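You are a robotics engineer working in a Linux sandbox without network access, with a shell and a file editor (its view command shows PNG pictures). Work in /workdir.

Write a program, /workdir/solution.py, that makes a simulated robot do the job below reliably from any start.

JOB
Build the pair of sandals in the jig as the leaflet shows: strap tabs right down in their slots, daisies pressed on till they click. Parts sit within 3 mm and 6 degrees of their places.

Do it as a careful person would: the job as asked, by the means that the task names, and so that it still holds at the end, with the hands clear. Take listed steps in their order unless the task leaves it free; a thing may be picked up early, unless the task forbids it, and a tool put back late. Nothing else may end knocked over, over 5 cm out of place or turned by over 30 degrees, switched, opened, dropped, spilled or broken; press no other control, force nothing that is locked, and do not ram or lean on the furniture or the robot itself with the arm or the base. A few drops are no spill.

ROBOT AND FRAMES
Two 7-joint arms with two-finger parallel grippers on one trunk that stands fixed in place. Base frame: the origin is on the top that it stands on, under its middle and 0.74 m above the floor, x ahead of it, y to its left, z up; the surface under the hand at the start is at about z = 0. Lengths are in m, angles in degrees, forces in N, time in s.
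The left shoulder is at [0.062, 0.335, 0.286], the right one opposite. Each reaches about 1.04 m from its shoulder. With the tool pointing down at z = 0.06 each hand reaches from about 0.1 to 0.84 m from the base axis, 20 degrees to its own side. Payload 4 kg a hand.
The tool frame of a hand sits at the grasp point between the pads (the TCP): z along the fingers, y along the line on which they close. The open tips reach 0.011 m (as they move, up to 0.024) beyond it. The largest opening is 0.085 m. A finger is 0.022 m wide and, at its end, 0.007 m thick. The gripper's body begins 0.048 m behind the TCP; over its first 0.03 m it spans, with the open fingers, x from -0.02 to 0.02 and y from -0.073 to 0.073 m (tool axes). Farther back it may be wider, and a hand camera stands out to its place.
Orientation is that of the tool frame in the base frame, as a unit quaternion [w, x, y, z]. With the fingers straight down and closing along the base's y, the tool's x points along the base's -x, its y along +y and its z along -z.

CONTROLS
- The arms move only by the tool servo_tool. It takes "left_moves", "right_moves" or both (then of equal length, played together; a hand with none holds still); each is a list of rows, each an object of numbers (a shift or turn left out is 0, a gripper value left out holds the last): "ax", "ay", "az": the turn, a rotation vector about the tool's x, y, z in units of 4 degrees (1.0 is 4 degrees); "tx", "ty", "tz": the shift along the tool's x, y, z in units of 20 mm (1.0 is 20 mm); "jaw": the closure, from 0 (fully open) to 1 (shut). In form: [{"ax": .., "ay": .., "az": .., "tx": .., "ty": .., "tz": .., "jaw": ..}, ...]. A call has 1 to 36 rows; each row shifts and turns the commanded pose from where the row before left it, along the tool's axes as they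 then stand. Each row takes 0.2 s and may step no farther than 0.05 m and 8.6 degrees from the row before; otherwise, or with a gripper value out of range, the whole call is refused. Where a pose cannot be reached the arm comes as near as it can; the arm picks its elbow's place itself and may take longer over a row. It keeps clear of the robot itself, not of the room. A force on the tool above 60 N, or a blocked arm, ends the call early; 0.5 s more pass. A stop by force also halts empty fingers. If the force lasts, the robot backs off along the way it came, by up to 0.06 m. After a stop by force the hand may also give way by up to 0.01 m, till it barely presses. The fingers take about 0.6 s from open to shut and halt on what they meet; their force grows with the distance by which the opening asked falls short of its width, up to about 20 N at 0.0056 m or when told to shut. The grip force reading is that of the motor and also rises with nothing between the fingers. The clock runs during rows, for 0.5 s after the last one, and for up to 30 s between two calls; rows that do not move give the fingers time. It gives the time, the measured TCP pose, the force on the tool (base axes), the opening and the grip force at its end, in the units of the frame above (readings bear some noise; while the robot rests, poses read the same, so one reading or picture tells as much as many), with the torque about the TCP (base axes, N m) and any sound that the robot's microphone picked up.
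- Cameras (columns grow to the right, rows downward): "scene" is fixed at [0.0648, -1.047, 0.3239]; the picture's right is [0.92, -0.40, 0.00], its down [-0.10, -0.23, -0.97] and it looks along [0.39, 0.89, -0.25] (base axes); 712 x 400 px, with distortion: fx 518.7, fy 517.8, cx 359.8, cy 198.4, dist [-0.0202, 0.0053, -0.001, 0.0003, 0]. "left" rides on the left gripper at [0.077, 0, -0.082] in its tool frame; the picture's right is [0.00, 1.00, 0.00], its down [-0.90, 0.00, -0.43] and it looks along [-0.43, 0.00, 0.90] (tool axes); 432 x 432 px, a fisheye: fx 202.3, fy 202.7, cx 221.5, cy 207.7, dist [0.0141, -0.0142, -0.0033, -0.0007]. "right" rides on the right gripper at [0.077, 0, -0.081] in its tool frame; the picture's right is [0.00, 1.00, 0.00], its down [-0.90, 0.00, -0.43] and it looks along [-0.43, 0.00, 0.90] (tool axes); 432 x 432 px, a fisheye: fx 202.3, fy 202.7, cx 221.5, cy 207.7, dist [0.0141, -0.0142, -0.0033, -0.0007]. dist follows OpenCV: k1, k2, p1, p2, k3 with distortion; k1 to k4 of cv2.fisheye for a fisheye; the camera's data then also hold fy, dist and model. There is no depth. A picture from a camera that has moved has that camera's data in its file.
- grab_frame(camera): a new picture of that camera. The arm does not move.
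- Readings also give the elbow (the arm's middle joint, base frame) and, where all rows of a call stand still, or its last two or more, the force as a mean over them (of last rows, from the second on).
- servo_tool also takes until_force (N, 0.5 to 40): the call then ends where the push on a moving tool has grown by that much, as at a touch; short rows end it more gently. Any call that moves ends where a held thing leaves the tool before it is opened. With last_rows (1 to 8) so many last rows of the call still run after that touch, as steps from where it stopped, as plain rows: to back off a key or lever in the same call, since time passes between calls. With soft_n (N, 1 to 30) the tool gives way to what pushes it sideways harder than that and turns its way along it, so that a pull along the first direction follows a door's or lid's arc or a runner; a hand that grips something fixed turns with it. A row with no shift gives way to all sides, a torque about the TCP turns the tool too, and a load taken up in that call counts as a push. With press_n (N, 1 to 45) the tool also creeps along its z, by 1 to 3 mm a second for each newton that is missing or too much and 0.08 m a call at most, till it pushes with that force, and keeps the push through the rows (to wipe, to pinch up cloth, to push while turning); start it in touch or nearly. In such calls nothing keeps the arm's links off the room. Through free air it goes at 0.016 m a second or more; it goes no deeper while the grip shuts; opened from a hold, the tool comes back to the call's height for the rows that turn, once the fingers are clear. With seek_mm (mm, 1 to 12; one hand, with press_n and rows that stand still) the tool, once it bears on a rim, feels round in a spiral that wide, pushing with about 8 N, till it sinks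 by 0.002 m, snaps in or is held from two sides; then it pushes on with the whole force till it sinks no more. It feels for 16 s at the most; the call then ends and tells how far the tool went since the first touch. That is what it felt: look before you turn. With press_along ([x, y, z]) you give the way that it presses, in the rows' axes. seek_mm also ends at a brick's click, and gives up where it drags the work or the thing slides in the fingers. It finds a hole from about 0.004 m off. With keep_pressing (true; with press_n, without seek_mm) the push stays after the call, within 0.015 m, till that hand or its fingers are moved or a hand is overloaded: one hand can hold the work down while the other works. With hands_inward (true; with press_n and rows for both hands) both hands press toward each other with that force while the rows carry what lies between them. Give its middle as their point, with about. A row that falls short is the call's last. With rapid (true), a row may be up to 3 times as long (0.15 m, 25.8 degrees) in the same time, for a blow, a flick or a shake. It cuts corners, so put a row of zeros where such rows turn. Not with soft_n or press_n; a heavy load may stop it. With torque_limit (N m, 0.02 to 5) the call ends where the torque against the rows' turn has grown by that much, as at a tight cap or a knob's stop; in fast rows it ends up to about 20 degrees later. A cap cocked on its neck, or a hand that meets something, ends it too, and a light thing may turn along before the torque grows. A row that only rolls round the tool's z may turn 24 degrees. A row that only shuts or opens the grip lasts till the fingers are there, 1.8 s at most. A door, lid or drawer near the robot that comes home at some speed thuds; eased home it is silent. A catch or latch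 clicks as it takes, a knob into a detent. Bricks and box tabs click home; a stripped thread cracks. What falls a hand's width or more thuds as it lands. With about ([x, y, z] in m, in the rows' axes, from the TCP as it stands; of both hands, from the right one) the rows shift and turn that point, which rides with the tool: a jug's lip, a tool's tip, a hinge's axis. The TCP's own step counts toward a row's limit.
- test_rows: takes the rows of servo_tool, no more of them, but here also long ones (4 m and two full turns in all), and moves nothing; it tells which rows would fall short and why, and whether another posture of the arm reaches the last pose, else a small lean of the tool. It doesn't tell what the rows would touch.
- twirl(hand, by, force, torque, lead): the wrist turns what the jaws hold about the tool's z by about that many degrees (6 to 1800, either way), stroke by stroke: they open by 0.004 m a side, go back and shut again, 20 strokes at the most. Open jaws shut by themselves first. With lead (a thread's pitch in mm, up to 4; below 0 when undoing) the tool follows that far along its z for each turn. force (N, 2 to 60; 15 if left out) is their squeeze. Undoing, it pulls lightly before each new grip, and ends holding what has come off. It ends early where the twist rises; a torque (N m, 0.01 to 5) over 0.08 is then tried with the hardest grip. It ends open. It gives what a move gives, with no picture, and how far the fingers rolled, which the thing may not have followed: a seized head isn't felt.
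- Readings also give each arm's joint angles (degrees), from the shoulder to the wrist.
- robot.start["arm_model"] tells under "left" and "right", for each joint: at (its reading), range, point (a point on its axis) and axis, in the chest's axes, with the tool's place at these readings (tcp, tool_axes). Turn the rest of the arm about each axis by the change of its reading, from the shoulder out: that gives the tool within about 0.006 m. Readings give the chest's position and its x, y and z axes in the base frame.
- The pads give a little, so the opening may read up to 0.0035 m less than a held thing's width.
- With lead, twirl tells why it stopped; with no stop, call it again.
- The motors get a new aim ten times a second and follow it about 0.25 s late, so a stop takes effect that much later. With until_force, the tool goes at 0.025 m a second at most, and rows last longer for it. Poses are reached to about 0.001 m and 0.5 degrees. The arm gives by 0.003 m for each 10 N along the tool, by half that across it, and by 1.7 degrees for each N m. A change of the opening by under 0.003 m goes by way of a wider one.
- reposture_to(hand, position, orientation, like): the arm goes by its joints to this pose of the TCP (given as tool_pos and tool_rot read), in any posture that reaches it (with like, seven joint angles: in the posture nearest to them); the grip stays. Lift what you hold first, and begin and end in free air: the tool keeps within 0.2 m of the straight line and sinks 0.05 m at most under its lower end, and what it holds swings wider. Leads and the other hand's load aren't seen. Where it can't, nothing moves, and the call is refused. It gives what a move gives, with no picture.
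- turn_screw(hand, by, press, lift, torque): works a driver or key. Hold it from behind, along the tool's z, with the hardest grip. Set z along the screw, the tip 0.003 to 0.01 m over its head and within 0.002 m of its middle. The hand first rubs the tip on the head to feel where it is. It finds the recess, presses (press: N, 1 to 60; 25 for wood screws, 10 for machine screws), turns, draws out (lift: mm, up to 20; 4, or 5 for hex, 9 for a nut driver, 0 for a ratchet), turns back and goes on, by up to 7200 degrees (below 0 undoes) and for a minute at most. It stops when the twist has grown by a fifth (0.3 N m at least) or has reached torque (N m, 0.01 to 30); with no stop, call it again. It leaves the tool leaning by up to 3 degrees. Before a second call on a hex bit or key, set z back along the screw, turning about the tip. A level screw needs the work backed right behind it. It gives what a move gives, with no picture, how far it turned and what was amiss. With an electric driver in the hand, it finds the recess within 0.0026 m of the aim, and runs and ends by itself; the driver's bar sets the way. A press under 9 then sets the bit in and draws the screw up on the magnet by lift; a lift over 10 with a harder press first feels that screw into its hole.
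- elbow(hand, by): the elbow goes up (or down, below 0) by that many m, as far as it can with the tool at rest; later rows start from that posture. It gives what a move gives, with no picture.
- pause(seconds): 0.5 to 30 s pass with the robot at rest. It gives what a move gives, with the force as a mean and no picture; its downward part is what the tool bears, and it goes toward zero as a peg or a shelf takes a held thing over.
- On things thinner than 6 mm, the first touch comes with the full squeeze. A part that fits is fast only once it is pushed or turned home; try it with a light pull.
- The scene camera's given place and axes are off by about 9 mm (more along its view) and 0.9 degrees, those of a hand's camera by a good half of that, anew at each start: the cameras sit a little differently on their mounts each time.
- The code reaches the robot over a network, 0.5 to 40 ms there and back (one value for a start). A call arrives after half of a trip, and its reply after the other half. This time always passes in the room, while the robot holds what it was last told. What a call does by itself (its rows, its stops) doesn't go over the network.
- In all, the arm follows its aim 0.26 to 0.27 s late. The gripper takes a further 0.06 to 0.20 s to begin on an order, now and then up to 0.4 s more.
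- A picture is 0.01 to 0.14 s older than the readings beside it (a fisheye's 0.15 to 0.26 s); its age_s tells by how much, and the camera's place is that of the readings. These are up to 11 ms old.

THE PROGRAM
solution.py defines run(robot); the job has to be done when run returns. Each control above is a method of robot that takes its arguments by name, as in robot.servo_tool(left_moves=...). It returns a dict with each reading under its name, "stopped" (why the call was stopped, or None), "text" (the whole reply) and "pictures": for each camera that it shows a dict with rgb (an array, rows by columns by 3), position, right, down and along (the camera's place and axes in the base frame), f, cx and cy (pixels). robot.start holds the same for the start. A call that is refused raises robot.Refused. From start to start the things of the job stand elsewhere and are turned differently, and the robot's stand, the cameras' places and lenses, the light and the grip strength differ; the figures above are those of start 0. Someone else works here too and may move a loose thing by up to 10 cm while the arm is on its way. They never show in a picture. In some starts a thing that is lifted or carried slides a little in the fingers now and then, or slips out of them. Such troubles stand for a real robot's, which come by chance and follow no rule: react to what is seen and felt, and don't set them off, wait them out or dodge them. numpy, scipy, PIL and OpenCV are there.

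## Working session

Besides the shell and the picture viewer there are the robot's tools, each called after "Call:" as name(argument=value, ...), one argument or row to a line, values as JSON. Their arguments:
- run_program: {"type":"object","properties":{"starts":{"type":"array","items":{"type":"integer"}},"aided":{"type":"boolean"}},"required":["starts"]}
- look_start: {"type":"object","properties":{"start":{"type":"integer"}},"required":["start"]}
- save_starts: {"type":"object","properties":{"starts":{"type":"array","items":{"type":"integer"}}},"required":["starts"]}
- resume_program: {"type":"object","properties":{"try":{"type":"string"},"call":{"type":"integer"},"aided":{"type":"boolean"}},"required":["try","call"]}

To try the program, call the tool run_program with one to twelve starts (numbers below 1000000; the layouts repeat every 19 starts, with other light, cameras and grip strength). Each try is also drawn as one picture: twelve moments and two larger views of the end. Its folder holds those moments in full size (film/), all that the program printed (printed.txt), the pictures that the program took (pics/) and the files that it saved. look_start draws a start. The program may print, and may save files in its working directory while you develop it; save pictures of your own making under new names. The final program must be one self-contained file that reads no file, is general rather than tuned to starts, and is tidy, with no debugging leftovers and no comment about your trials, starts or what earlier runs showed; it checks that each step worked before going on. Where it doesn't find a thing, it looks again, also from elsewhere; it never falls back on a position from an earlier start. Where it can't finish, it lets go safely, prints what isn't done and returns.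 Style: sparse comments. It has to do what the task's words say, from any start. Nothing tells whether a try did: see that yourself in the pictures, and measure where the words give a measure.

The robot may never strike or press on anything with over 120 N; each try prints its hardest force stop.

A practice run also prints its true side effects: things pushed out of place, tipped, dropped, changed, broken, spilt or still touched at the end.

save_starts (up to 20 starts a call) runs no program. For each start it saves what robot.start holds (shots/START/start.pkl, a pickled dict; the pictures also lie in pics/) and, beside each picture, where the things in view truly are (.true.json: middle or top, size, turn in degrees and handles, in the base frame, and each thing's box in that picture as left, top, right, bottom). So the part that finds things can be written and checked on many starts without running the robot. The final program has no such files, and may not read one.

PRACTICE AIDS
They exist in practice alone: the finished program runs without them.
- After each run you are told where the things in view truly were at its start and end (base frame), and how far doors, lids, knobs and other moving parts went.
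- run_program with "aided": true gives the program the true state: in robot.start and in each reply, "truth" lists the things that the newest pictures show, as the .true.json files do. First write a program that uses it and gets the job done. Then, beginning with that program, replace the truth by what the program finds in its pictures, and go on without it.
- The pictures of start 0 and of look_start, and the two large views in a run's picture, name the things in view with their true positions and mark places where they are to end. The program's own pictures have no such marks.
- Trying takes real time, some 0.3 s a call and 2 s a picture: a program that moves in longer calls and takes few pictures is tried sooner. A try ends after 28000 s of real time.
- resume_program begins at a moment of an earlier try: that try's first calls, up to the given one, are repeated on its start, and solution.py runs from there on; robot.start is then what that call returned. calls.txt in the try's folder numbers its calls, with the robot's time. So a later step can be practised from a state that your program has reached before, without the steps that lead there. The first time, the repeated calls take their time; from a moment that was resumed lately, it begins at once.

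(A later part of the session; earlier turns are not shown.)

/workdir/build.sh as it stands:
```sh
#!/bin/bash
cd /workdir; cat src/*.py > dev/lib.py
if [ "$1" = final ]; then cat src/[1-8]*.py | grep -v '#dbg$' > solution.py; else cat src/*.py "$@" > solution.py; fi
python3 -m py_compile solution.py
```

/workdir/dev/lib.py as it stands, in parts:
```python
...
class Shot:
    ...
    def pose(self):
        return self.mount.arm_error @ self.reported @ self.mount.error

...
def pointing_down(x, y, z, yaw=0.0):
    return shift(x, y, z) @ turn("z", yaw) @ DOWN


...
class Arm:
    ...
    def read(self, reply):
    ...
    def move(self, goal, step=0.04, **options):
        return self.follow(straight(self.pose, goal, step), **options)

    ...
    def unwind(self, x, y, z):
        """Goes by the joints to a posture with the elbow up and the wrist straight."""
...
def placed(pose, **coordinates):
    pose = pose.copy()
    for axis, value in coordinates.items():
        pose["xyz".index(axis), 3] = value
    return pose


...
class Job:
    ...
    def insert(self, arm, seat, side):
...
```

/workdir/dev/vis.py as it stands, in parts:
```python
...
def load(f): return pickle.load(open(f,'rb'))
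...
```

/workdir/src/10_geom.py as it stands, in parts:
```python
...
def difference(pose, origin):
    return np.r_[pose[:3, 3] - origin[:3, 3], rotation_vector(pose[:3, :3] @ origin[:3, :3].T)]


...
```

```bash
cd /workdir && ./S 015 40; grep -h TOUCH runs/015*/log.txt | awk '{printf "%.1f %.1f %s %s %s\n",$4,$6,$8,$9,$10}'
```

```text
## 015_start38 L0 724 942 clicks 0 Stopped: the instep strap does not stay in its place. Not done: right instep strap, left daisy, right daisy.
   81 soleL SEEK; 164 soleR SEEK; 178 corkL unwind; 207 corkL SEEK; 208 corkL the left tool went since the first touch: [0.0004, 0.0004, -0.0106] stopped in row 4: it s; 238 corkR unwind; 239 corkR SETBACK the right hand has no clear way; 276 corkR SEEK; 445 instL regrasp 30->30; 487 instL SEEK; 488 instL the left tool went since the first touch: [-0.0004, -0.0017, -0.014] stopped in row 4: it ; 506 instR regrasp 14->15; 528 instR regrasp 14->15; 550 instR regrasp 14->15; 572 instR regrasp 14->15; 594 instR regrasp 14->15; 616 instR regrasp 15->15; 638 instR regrasp 14->15; 660 instR regrasp 14->15; 682 instR regrasp 14->15; 704 instR regrasp 14->15
## 015_start39 L1 415 600 clicks 0 Stopped: the right hand cannot get at the instep strap. Not done: left instep strap, right instep strap, left daisy, right daisy.
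   360 instL regrasp 46->45; 363 instL unwind; 364 instL SETBACK the left hand has no clear way; 370 instL regrasp 46->45; 373 instL unwind; 374 instL SETBACK the left hand has no clear way; 383 instL SETBACK the right hand cannot get at the instep strap; 391 instL regrasp 46->45; 394 instL unwind; 395 instL SETBACK the left hand has no clear way; 401 instL regrasp 46->45; 404 instL unwind; 405 instL SETBACK the left hand has no clear way; 413 instL SETBACK the right hand cannot get at the instep strap
## 015_start40 L2 618 846 clicks 1 Stopped: the fingers cannot get round the daisy. Not done: right daisy.
   135 corkL unwind; 164 corkL SEEK; 165 corkL the left tool went since the first touch: [0.0001, 0.0018, -0.0203] stopped in row 4: it s; 194 corkR unwind; 195 corkR SETBACK the right hand has no clear way; 257 footL stopped in row 5: the held thing left the tool; 257 footL SETBACK the footbed slipped out of the fingers; 303 footR regrasp 10->10; 315 footR slide [ 1.9 1.6 3.4 -0.3 3.7 -1.5]; 398 toeR regrasp 37->45; 431 toeR slide [-1.6 -0.1 -0.8 0.3 -4.1 0.1]; 466 instL base q0.45; 547 daisL SEEK; 548 daisL the left tool went since the first touch: [0.001, 0.0039, -0.004] heard: snap stopped in r; 564 daisR SETBACK the right hand cannot get at the daisy; 571 daisR SETBACK the right hand cannot get at the daisy; 580 daisR SETBACK the left hand cannot get at the daisy; 589 daisR SETBACK the right hand cannot get at the daisy; 596 daisR SETBACK the right hand cannot get at the daisy; 605 daisR regrasp 60->60; 610 daisR SETBACK the fingers cannot get round the daisy; 615 daisR unwind
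## 015_start47 L9 654 936 clicks 2 Both sandals are built.
   71 soleL SETBACK the fingers did not close on the sole; 78 soleL locate q0.21; 139 soleR SEEK; 253 footL SEEK; 254 footL the left tool went since the first touch: [-0.0013, 0.0034, -0.0002] stopped in row 4: it ; 294 footR SEEK; 295 footR the right tool went since the first touch: [-0.0019, -0.0025, -0.0036] stopped in row 4: i; 334 toeL SEEK; 390 instL regrasp 31->30; 393 instL SETBACK the fingers cannot get round the instep strap; 400 instL regrasp 45->45; 423 instL regrasp 28->60; 458 instL base q0.50; 476 instL TEST left hand would fall short: row 2, 3, 4, 5, 6 (row 2: the arm wou; 477 instL TEST left hand would fall short: row 2, 3, 4, 5, 6, 7 (row 2: the arm ; 478 instL TEST left hand would fall short: row 3, 4, 5, 6, 7, 8, 9 (row 3: the a; 479 instL TEST left hand would fall short: row 1, 2, 5, 6, 7, 8, 9 (row 1: joint; 480 instL left hand out of reach, approached as far as the arm can: row 1 (row 1: joint 6, 7 at its ; 482 instL unwind; 494 instR locate q0.00; 500 instR locate q0.00; 506 instR regrasp 30->60; 541 instR base q0.54; 615 daisR slide [ -1.8 -0.1 -0.3 0.1 -11.9 -0. ]; 624 daisR SEEK
## 015_start50 L12 713 1040 clicks 2 Both sandals are built.
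   50  unwind; 79 soleL base q0.00; 97 soleL SETBACK the print is no longer where it was; 153 soleR unwind; 196 corkL unwind; 197 corkL SETBACK the right hand has no clear way; 270 corkR SEEK; 271 corkR the right tool went since the first touch: [-0.0028, 0.0008, -0.0205] stopped in row 4: it; 309 footL SEEK; 310 footL the left tool went since the first touch: [0.0038, 0.0001, -0.0035] stopped in row 4: it s; 407 toeR unwind; 416 toeR locate q0.09; 431 toeR regrasp 0->0; 453 toeR locate q0.34; 459 toeR regrasp 29->30; 481 toeR regrasp 45->45; 561 instL SEEK; 562 instL the right tool went since the first touch: [-0.0027, -0.0006, -0.0129] stopped in row 4: i; 628 daisL grip q0.49; 635 daisL SEEK; 636 daisL the right tool went since the first touch: [-0.0029, -0.001, -0.0039] heard: snap stopped ; 656 daisR unwind; 657 daisR SETBACK the left hand has no clear way; 674 daisR unwind; 678 daisR grip q0.46; 682 daisR grip q0.46
0.5 0.8 [ 2.99486438 -1.73546294
-0.4 -0.0 [-3.46135278 -3.94049731 2.27625296]
-0.2 0.1 [ 0.73017085 2.96559342
-0.9 -0.4 [-3.65125727 -0.24436121 -0.75820798]
0.1 0.4 [-1.81210319 -4.6193381 2.23911612]
0.2 0.6 [ 1.67457905 -0.94555273
-0.1 0.3 [ 4.6811 -0.63746988
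-0.2 0.0 [ 2.3772506 -4.90959375
0.1 0.5 [ 1.83785143 -0.90849391
-1.0 -0.6 [ 0.50775457 -1.76171222
```

```bash
cd /workdir && for r in 38 40 47 50; do echo "# $r"; grep -B3 -A2 SEEK runs/015_start$r/log.txt | grep -E " at |SEEK" | tr -s ' ' | awk '/SEEK/{printf " S"; getline; print $0; next}{printf "%s",$0}' | sed -E 's/ [0-9]+ at//g; s/\[ /[/g; s/ \]/]/g'; done; grep -h calibrated runs/015*/log.txt | tr -s ' '
```

```text
# 38
 80 [-0.2 -0. 9. 0.1 0.2 0.1] [0.4 0.1 0.] 81 [-1.3 -1.2 4.6 0.2 -0. -0.] [0.7 0.7 -0.6] S 82 [-3.1 0.6 -0.6 0.3 -0.6 -2.1] [-0.3 2.2 7.9]
 163 [-0.5 0.6 10.7 -0.4 0.3 -0.2] [-0.5 0.4 -0.2] 164 [-0.5 0.5 4.3 -0.1 -0.1 -0.1] [0.4 0.8 -1.1] S 165 [-2.2 -2. -0. 0.3 -1.1 0.8] [3.2 -10.5 8.5]
 206 [-0.1 -1.1 22.9 -0.1 -0.3 -0.2] [0.1 -0.1 0.3] 207 [-0.5 -0.9 18. -0.3 -0.3 -0.2] [0.2 0.5 0.2] S 208 [-0.2 -1.9 -0.2 -0.2 0.2 -1.6] [0.2 -0.5 1.4]
 275 [0.1 -1.6 21.1 0.1 0.1 -0.2] [0.6 -0.1 0.] 276 [0.7 -0.2 5.3 -0.1 -0.1 -0.1] [1.6 -2.4 -1.5] S 277 [0.5 -1. -1.2 0.5 0.2 -0.8] [2.1 -5. 6.1]
 486 [0.4 -0.2 15.6 -0.1 -0.3 0.] [-0.2 0.5 -0.6] 487 [0.7 -0.3 13.6 -0. -0.3 0.] [0.2 -0.1 -0.5] S 488 [0.1 -1.8 -0.4 0.2 0.1 0.] [0.6 0. 1.1]
# 40
 163 [-0.3 -0.4 21. 0.5 0. 0.1] [-0.8 -1.1 -0.8] 164 [-0.1 -0.3 20.1 0.5 0. 0.1] [0.6 0.3 0.2] S 165 [0.7 0.3 0.4 -0.4 -1.5 -0.6] [0.1 1.1 0.6]
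 546 [0. -0.4 6.5 -0.1 -0.2 0.1] [0.3 0. -0.9] 547 [-0.4 -1. 3.9 -0.2 -0.1 0.1] [0.3 -0.4 0.9] S 548 [0.7 3. -0.3 0.1 0.2 0.1] [-0.4 -0.4 1.5]
# 47
 138 [-0.1 0.3 9.9 -0.3 0.2 0.1] [0. 0.5 -0.7] 139 [0.2 -0.4 4.7 -0.3 0.2 0.1] [1.2 0.7 -1.3] S 140 [-1.9 2.3 -0.2 0.3 -0.3 -1.5] [-9. -3.6 3.3]
 252 [1.7 -0.3 6.4 -0. 0.1 -0.1] [0.9 -1.1 -0.2] 253 [0.5 -0.5 2.6 -0. 0.1 -0.] [-0.2 0.4 -0.6] S 254 [-0.1 1.7 1. -1.3 -0.6 -2.1] [0.2 -1.4 0.3]
 293 [0.7 0.7 7.1 0.4 -0.3 0.3] [-0.2 0.1 0.6] 294 [-0.3 1.7 5. 0.3 -0.4 0.3] [-0.8 0.1 0.4] S 295 [-1.2 -1.1 0.9 0. -1.2 0.3] [1.3 -0.1 0.3]
 333 [0.3 -0.9 16.7 -0.4 0. -0.1] [-0.4 -1.1 -0.6] 334 [1.1 0.8 4.1 0.1 -0.1 0.1] [1.8 -1. -0.3] S 335 [1.5 -2.4 0.7 -0.4 -0.2 -0.5] [4.1 -2.1 6.7]
 623 [1. 0.9 6.8 0.3 -0.2 0.1] [-0.2 0.7 -0.1] 624 [0.9 0.4 4.3 0.3 -0.1 0.] [-0.7 -1.2 1.2] S 625 [-0.4 1.6 -0.4 -0.3 -0.1 -0.5] [-1.3 -0.1 5.8]
# 50
 269 [0.7 -0.7 20.9 -0. 0.1 -0.] [0.1 0.5 0.5] 270 [0.8 -0.3 20.4 -0. 0.1 -0.] [-0.3 -0.2 0.3] S 271 [-2.3 0.1 -0. 0. 0.6 0.5] [-1.3 -0.9 1.5]
 308 [-0.8 -0.6 5.1 0.3 -0.1 -0.] [-0.1 0.6 0.5] 309 [0.3 -0.6 4.2 0.2 -0.3 0.1] [3.4 0.3 -0.8] S 310 [3.8 0.2 0.9 0.4 1.7 -1.7] [-0.5 0.9 -0.9]
 560 [-0.7 -0.2 15.4 0.2 0.1 -0.2] [-0.3 1.1 0.] 561 [0.2 0.4 14.8 0.2 0.1 -0.2] [0.7 -0.2 -0.5] S 562 [-3. -0.4 2.1 0.1 0.8 0.2] [-0.1 -0.3 1.2]
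 634 [-0.3 -0.1 7.5 0.2 -0. -0.] [-0.2 0.1 -0.4] 635 [-0.2 0.2 4.1 -0.3 0.2 -0.1] [-0.1 -0.3 1.] S 636 [-3. -0.4 -0.2 0.2 0.6 -0.2] [0.2 -0.4 1.9]
 18 41 calibrated [288.5 -109.4 8.4] yaw 0.3 lean 0.0 0.9590265420037077
 42 81 calibrated [289.3 -109.9 9.2] yaw 0.1 lean 0.0 0.9579587134733134
 18 41 calibrated [338.8 -9.6 9.1] yaw 0.2 lean 0.0 0.9542688120485331
 42 80 calibrated [339.7 -9.8 9.6] yaw 0.1 lean 0.0 0.9513433022040056
 18 42 calibrated [288.9 -110.4 8.8] yaw 0.2 lean 0.0 0.8946321901105738
 42 82 calibrated [289.1 -109.7 8.6] yaw 0.1 lean 0.0 0.9427695973119227
 18 41 calibrated [338.6 -110.0 8.9] yaw 0.3 lean 0.0 0.9223439226225202
 42 80 calibrated [339.5 -109.9 9.2] yaw 0.1 lean 0.0 0.9585839119231515
 18 42 calibrated [237.9 -96.9 8.7] yaw 177.8 lean 0.0 0.9558084848732881
 42 82 calibrated [238.8 -96.9 9.8] yaw 177.6 lean 0.0 0.9450766135427121
```

```bash
cd /workdir && for a in "47 244 256" "47 286 296" "38 199 210" "38 268 278" "40 539 549"; do set -- $a; awk -v a=$2 -v b=$3 '$1>=a && $1<=b' runs/015_start$1/log.txt | sed -E 's/ J \[[^]]*\]//; s/ F \[.*//' | tr -s ' ' | cut -c1-110; echo; done
```

```text
 244 373 grip [ 0. -0. -0. 0. -0. -0.1] q 0.76
 244 373 base cork [338.4 -53.5 29.8] yaw 0.2 lean 0.0 d [ 0.9 0.1 -0. 0. -0. -0. ] q 0.91
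 246 374 . left 5 err 2.5 0.4 [311.7 -49.4 82.6]
 247 376 . left 7 err 2.4 0.2 [311.4 -48.8 71. ]
 248 376 grip [ 0. -0. -0.1 0. 0. -0. ] q 0.56
 249 377 . left 1 err 1.4 0.2 [312.2 -49.5 72.2]
 250 378 . left 1 err 0.7 0.7 [310.7 -49.9 72. ]
 251 379 . left 1 err 1.4 0.2 [310.5 -48.1 71.5]
 252 380 . left 1 err 1.9 0.2 [312.6 -49.5 72.7]
 252 380 at [ 1.7 -0.3 6.4 -0. 0.1 -0.1] [ 0.9 -1.1 -0.2]
 253 381 . left 10 {'until_force': 4} err 6.7 0.1 [311.4 -49.8 68.9]
 253 381 at [ 0.5 -0.5 2.6 -0. 0.1 -0. ] [-0.2 0.4 -0.6]
 253 381 SEEK
 254 392 . left 4 {'press_n': 12, 'seek_mm': 3} err 4.3 2.5 [310.7 -46.1 66.8]
 254 392 at [-0.1 1.7 1. -1.3 -0.6 -2.1] [ 0.2 -1.4 0.3]
 255 394 . left 6 {'press_n': 12} err 0.4 0.3 [310.9 -46.2 66.5]
 255 394 at [ 0.2 1.7 0.7 -1. -0.7 -2.1] [-1.8 -0.2 11.2]
 256 395 . left 3 err 4.4 0.2 [310.8 -46.3 66.5]

 287 434 . right 5 err 1.8 0.2 [ 309.5 -164.9 80.2]
 288 436 . right 7 err 1.6 0.2 [ 310.2 -167.1 71.2]
 289 436 grip [ 0.1 -0.1 0. 0.1 0.1 0. ] q 0.65
 290 437 . right 1 err 1.4 0.3 [ 309.1 -167.7 71.3]
 291 437 . right 1 err 1.2 0.2 [ 308.5 -165.4 71.2]
 292 438 . right 1 err 1.1 0.2 [ 308.9 -167.1 70.5]
 293 439 . right 1 err 1.2 0.5 [ 309.8 -165.9 72.1]
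 293 439 at [ 0.7 0.7 7.1 0.4 -0.3 0.3] [-0.2 0.1 0.6]
 294 440 . right 10 {'until_force': 4} err 8.9 0.5 [ 308.8 -164.8 69.9]
 294 440 at [-0.3 1.7 5. 0.3 -0.4 0.3] [-0.8 0.1 0.4]
 294 440 SEEK
 295 453 . right 4 {'press_n': 12, 'seek_mm': 3} err 5.4 0.8 [ 307.6 -167.6 65.5]
 295 453 at [-1.2 -1.1 0.9 0. -1.2 0.3] [ 1.3 -0.1 0.3]
 296 455 . right 6 {'press_n': 12} err 0.1 0.1 [ 307.6 -167.5 65.5]
 296 455 at [-1.2 -1. 1. 0. -1.3 0.3] [-1.2 -1. 8.5]

 200 324 . left 5 err 4.8 0.4 [263. -50. 79.3]
 201 326 . left 6 err 1.0 0.4 [257.6 -49.8 73.1]
 202 326 grip [-0. 0. 0. -0.1 0. -0. ] q 0.80
 203 327 . left 1 err 1.5 0.4 [259.4 -50.5 71.9]
 204 328 . left 1 err 0.7 0.4 [258.6 -50.4 72.7]
 205 328 . left 1 err 0.9 0.5 [258.9 -49. 72.4]
 206 329 . left 1 err 1.3 0.4 [258.2 -50.7 73.5]
 206 329 at [-0.1 -1.1 22.9 -0.1 -0.3 -0.2] [ 0.1 -0.1 0.3]
 207 331 . left 11 {'until_force': 4} err 21.8 0.5 [257.8 -50.4 68.5]
 207 331 at [-0.5 -0.9 18. -0.3 -0.3 -0.2] [0.2 0.5 0.2]
 207 331 SEEK
 208 335 . left 4 {'press_n': 12, 'seek_mm': 3} err 17.9 1.5 [258.5 -50.8 50.6]
 208 335 at [-0.2 -1.9 -0.2 -0.2 0.2 -1.6] [ 0.2 -0.5 1.4]
 209 336 . left 6 {'press_n': 12} err 0.1 0.0 [258.5 -50.9 50.6]
 209 336 at [-0.2 -2. -0.2 -0.2 0.2 -1.6] [-1.3 1.4 11.2]
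 210 337 . left 3 err 4.4 0.0 [258.4 -50.8 50.6]

 269 417 . left 5 err 6.4 0.3 [ 263.4 -168.2 79.7]
 270 419 . left 7 err 3.8 0.5 [ 256.2 -172.4 74.7]
 271 419 grip [ 0. -0. 0. 0.1 -0. -0. ] q 0.82
 272 420 . left 1 err 1.4 0.3 [ 257.6 -170.2 72.5]
 273 420 . left 1 err 0.7 0.3 [ 257. -168.2 72.3]
 274 421 . left 1 err 1.0 0.5 [ 256.9 -168.1 73.2]
 275 422 . left 1 err 1.7 0.3 [ 257.2 -170.4 71.7]
 275 422 at [ 0.1 -1.6 21.1 0.1 0.1 -0.2] [ 0.6 -0.1 0. ]
 276 424 . left 11 {'until_force': 4} err 9.3 0.2 [ 257.8 -169. 55.8]
 276 424 at [ 0.7 -0.2 5.3 -0.1 -0.1 -0.1] [ 1.6 -2.4 -1.5]
 276 424 SEEK
 277 442 . left 4 {'press_n': 12, 'seek_mm': 3} err 6.4 1.0 [ 257.6 -169.7 49.4]
 277 442 at [ 0.5 -1. -1.2 0.5 0.2 -0.8] [ 2.1 -5. 6.1]
 278 443 . left 6 {'press_n': 12} err 0.1 0.4 [ 257.5 -169.6 49.4]
 278 443 at [ 0.4 -0.8 -1.1 0.5 0.1 -0.5] [ 0.7 -2. 10.8]

 539 728 grip [ 0. 0. -0. -0.1 -0. 0.3] q 0.60
 539 728 base toe strap [328.8 -57.4 40.8] yaw -179.6 lean 0.0 d [ 0.4 -0.6 0. 0. -0. -0.2] q 0.83
 541 729 . left 3 err 1.2 0.3 [329. -56.3 126.9]
 542 731 . left 6 err 0.9 0.3 [328.3 -57.3 119.9]
 543 731 grip [-0. 0. -0. -0. -0. 0.2] q 0.58
 544 732 . left 1 err 1.5 0.4 [329.7 -56.3 118.8]
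 545 733 . left 1 err 1.1 0.2 [329.5 -56.5 120.1]
 546 734 . left 1 err 0.9 0.2 [328.8 -57.6 118.8]
 546 734 at [ 0. -0.4 6.5 -0.1 -0.2 0.1] [ 0.3 0. -0.9]
 547 735 . left 9 {'until_force': 4} err 8.0 0.2 [328.4 -58.2 116.2]
 547 735 at [-0.4 -1. 3.9 -0.2 -0.1 0.1] [ 0.3 -0.4 0.9]
 547 735 SEEK
 548 740 . left 4 {'press_n': 12, 'seek_mm': 3} err 5.9 0.5 [329.7 -54.3 112. ]
 548 740 at [ 0.7 3. -0.3 0.1 0.2 0.1] [-0.4 -0.4 1.5]
 548 740 at [ 0.7 3. -0.3 0.1 0.2 0.1] [-0.4 -0.4 1.5]
 548 740 at [ 0.7 3. -0.3 0.1 0.2 0.1] [-0.4 -0.4 1.5]
 549 741 . left 2 err 0.1 0.0 [329.7 -54.3 111.9]
```

```bash
cd /workdir && cat > dev/x2.py <<'E'

def run(robot):
    job = Job(robot); out = {}
    for arm in job.arms.values():
        arm.move(placed(arm.pose, x=0.4, z=0.36)); arm.unwind(0.45, 0.4 * arm.side, 0.3)
    arm = job.arms[1]; home = pointing_down(0.32, -0.05, 0.16, 0)
    def call(rows, **o):
        arm.read(robot.servo_tool(left_moves=rows, **o)); return arm.pose.copy()
    def series(name, f, n=24):
        arm.move(home); out[name] = [arm.pose.copy()] + [f(1 - 2 * (i % 2)) for i in range(n)]
    series('still', lambda s: call([{}]), 6)
    series('0.05mm', lambda s: call([dict(tz=s * .0025)]))
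    series('0.3mm', lambda s: call([dict(tz=s * .015)]))
    series('1mm', lambda s: call([dict(tz=s * .05)]))
    series('1mm x', lambda s: call([dict(tx=s * .05)]))
    series('1mm+4still', lambda s: call([dict(tz=s * .05)] + [{}] * 4))
    series('5x0.2mm', lambda s: call([dict(tz=s * .01)] * 5))
    series('0.3deg', lambda s: call([dict(az=s * .075)]))
    series('8x2mm', lambda s: call([dict(tz=s * .1)] * 8))
    series('8x2mm until', lambda s: call([dict(tz=s * .1)] * 8, until_force=6))
    series('creep', lambda s: call([{}] * 5, press_n=6, press_along=[0, 0, s]))
    series('creep12', lambda s: call([{}] * 5, press_n=12, press_along=[0, 0, s]), 8)
    series('creep3', lambda s: call([{}] * 5, press_n=3, press_along=[0, 0, s]), 8)
    pickle.dump(out, open('out.pkl', 'wb'))
E
./build.sh dev/x2.py
```

```text
(no output)
```

Call:
run_program(
  starts=[47],
)

```text
start 47: the program ran to its end; ended at 366 s after 281 calls; force stops 0; side effects: none; picture: runs/016_start47/film.png
truly, at the start (base frame, m): sandal jig middle [0.336, -0.11, 0.019], turned -90.0 degrees; left rubber sole middle [0.344, 0.179, 0.023], turned -90.0 degrees; left cork platform middle [0.344, 0.074, 0.017], turned -90.0 degrees; left footbed middle [0.426, 0.362, 0.012], turned -165.0 degrees; toe strap middle [0.519, 0.194, 0.03], turned -7.0 degrees; instep strap middle [0.519, 0.02, 0.019], turned 50.0 degrees; right rubber sole middle [0.344, -0.294, 0.023], turned -90.0 degrees; right cork platform middle [0.317, -0.598, 0.013], turned -103.0 degrees; right footbed middle [0.331, -0.473, 0.014], turned 91.0 degrees; toe strap middle [0.489, -0.255, 0.035], turned 88.0 degrees; instep strap middle [0.443, -0.416, 0.019], turned 105.0 degrees; daisy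 middle [0.498, -0.029, 0.014], turned -44.0 degrees; daisy middle [0.487, -0.563, 0.013], turned -46.0 degrees; sandal leaflet middle [0.644, -0.11, 0.133], turned -90.0 degrees; sandal board middle [0.374, -0.11, 0.013], turned -90.0 degrees
truly, at the end (base frame, m): sandal jig middle [0.336, -0.11, 0.019], turned -90.0 degrees; left rubber sole middle [0.344, 0.179, 0.023], turned -90.0 degrees; left cork platform middle [0.344, 0.074, 0.017], turned -90.0 degrees; left footbed middle [0.426, 0.362, 0.012], turned -165.0 degrees; toe strap middle [0.519, 0.194, 0.03], turned -7.0 degrees; instep strap middle [0.519, 0.02, 0.019], turned 50.0 degrees; right rubber sole middle [0.344, -0.294, 0.023], turned -90.0 degrees; right cork platform middle [0.317, -0.598, 0.013], turned -103.0 degrees; right footbed middle [0.331, -0.473, 0.014], turned 91.0 degrees; toe strap middle [0.489, -0.255, 0.035], turned 88.0 degrees; instep strap middle [0.443, -0.416, 0.019], turned 105.0 degrees; daisy middle [0.498, -0.029, 0.014], turned -44.0 degrees; daisy middle [0.487, -0.563, 0.013], turned -46.0 degrees; sandal board middle [0.374, -0.11, 0.013], turned -90.0 degrees; sandal leaflet middle [0.644, -0.11, 0.133], turned -90.0 degrees
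```

```bash
cd /workdir && cat > /tmp/a.py <<'E'
import sys; sys.path.insert(0,'/workdir/dev')
from tv import *
o=load(sorted(glob.glob('runs/*/out.pkl'))[-1])
np.set_printoptions(precision=1)
for k,P in o.items():
    D=np.array([difference(p,P[0]) for p in P])*[1e3,1e3,1e3,57,57,57]
    E=D[1:].copy(); E[::2]-=E[::2].mean(0); E[1::2]-=E[1::2].mean(0)
    print('%-12s'%k,'sd',np.round(E.std(0),2).tolist(),'ac %.2f'%((E[1:,:3]*E[:-1,:3]).sum()/(E[:,:3]**2+1e-9).sum()),'step',D[1::2].mean(0)[:3]-D[2::2].mean(0)[:3],'y',D[:13,1])
E
python3 /tmp/a.py
```

```text
still        sd [0.0, 0.0, 0.0, 0.0, 0.0, 0.0] ac 0.00 step [0. 0. 0.] y [0.  0.3 0.3 0.3 0.3 0.3 0.3]
0.05mm       sd [0.47, 0.5, 0.21, 0.0, 0.04, 0.0] ac 0.57 step [ 0.1  0.1 -0.1] y [0.  1.5 1.9 2.  2.  2.  2.9 2.8 1.9 3.4 3.4 3.4 2.4]
0.3mm        sd [0.51, 0.47, 0.62, 0.0, 0.0, 0.0] ac 0.62 step [ 0.  -0.2 -0.2] y [ 0.   0.   0.   0.   0.   0.   0.  -1.6 -1.5 -1.5 -0.5 -1.4 -0.6]
1mm          sd [0.49, 0.38, 0.46, 0.0, 0.06, 0.02] ac 0.21 step [-0.   0.1 -1. ] y [ 0.   0.  -0.6 -0.8  0.1  0.   0.   0.1  0.   0.   0.4  0.1  0.3]
1mm x        sd [0.59, 0.55, 0.42, 0.0, 0.03, 0.04] ac 0.36 step [ 0.9 -0.1 -0. ] y [ 0.   0.2 -0.2 -0.1  0.5  0.8  0.7 -0.8 -1.  -0.1 -1.  -0.5  0.2]
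1mm+4still   sd [0.33, 0.27, 0.55, 0.0, 0.0, 0.0] ac 0.32 step [ 0.2  0.  -0.6] y [ 0.   0.8  0.5  0.7 -0.2  0.5  0.4  0.1  0.6  0.5  0.5  0.5  0.6]
5x0.2mm      sd [0.5, 0.59, 0.46, 0.0, 0.04, 0.0] ac 0.27 step [ 0.3 -0.2 -0.9] y [0.  1.1 1.5 0.7 1.4 1.5 1.3 1.3 1.1 1.2 0.5 0.7 0.7]
0.3deg       sd [0.52, 0.61, 0.43, 0.0, 0.0, 0.02] ac 0.37 step [ 0.   0.1 -0.1] y [ 0.   0.   0.   0.   0.   0.9  0.2  0.2  0.2 -0.6 -0.9 -0.9 -0.9]
8x2mm        sd [0.47, 0.53, 0.44, 0.05, 0.0, 0.0] ac -0.13 step [  0.2  -0.3 -16.2] y [ 0.  -0.2  0.1  0.2  0.5 -0.4  1.3 -0.6 -0.5 -0.6  0.6 -1.2  0.3]
8x2mm until  sd [0.61, 0.4, 0.47, 0.03, 0.03, 0.04] ac 0.13 step [ -0.2   0.4 -16.6] y [ 0.   0.1 -1.2 -0.1 -0.6  0.3 -0.2  0.5 -0.1  0.3  0.   0.3 -0.2]
creep        sd [0.19, 0.25, 0.27, 0.02, 0.0, 0.04] ac 0.10 step [ -0.1   0.  -12.8] y [0.  0.4 0.8 1.1 0.3 0.4 0.6 0.5 0.7 0.4 0.8 0.3 0.8]
creep12      sd [0.31, 0.2, 0.18, 0.03, 0.04, 0.0] ac 0.23 step [ -0.    0.1 -25.7] y [0.  0.6 0.6 0.3 0.  0.5 0.1 0.3 0.5]
creep3       sd [0.32, 0.26, 0.19, 0.04, 0.03, 0.04] ac -0.11 step [-0.2 -0.2 -6.5] y [ 0.  -0.5  0.3  0.4  0.1  0.3  0.1 -0.1  0.3]
```

```bash
cd /workdir && wc -l src/* && cat build.sh && ls dev runs | head -100
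```

```text
  424 src/10_geom.py
  260 src/20_vision.py
  229 src/30_find.py
  157 src/40_arm.py
  109 src/50_plan.py
  256 src/60_work.py
  318 src/70_task.py
   57 src/90_dbg.py
 1810 total
#!/bin/bash
cd /workdir; cat src/*.py > dev/lib.py
if [ "$1" = final ]; then cat src/[1-8]*.py | grep -v '#dbg$' > solution.py; else cat src/*.py "$@" > solution.py; fi
python3 -m py_compile solution.py
dev:
base0.py
cal0.pkl
cal0.py
cal1.py
cal5.pkl
cals.pkl
e1.py
e2.py
e3.py
e4.py
ed.py
kin0.py
lib.py
resume.py
sheet.py
tv.py
vis.py
x1.py
x2.py

runs:
002_start1
003_start0
004_start0
005_start4
006_start4
007_start20
007_start24
007_start31
007_start36
008_start7
009_start7
010_start7
011_start14
011_start7
012_start14
012_start7
013_start26
013_start40
015_start38
015_start39
015_start40
015_start47
015_start50
016_start47
```

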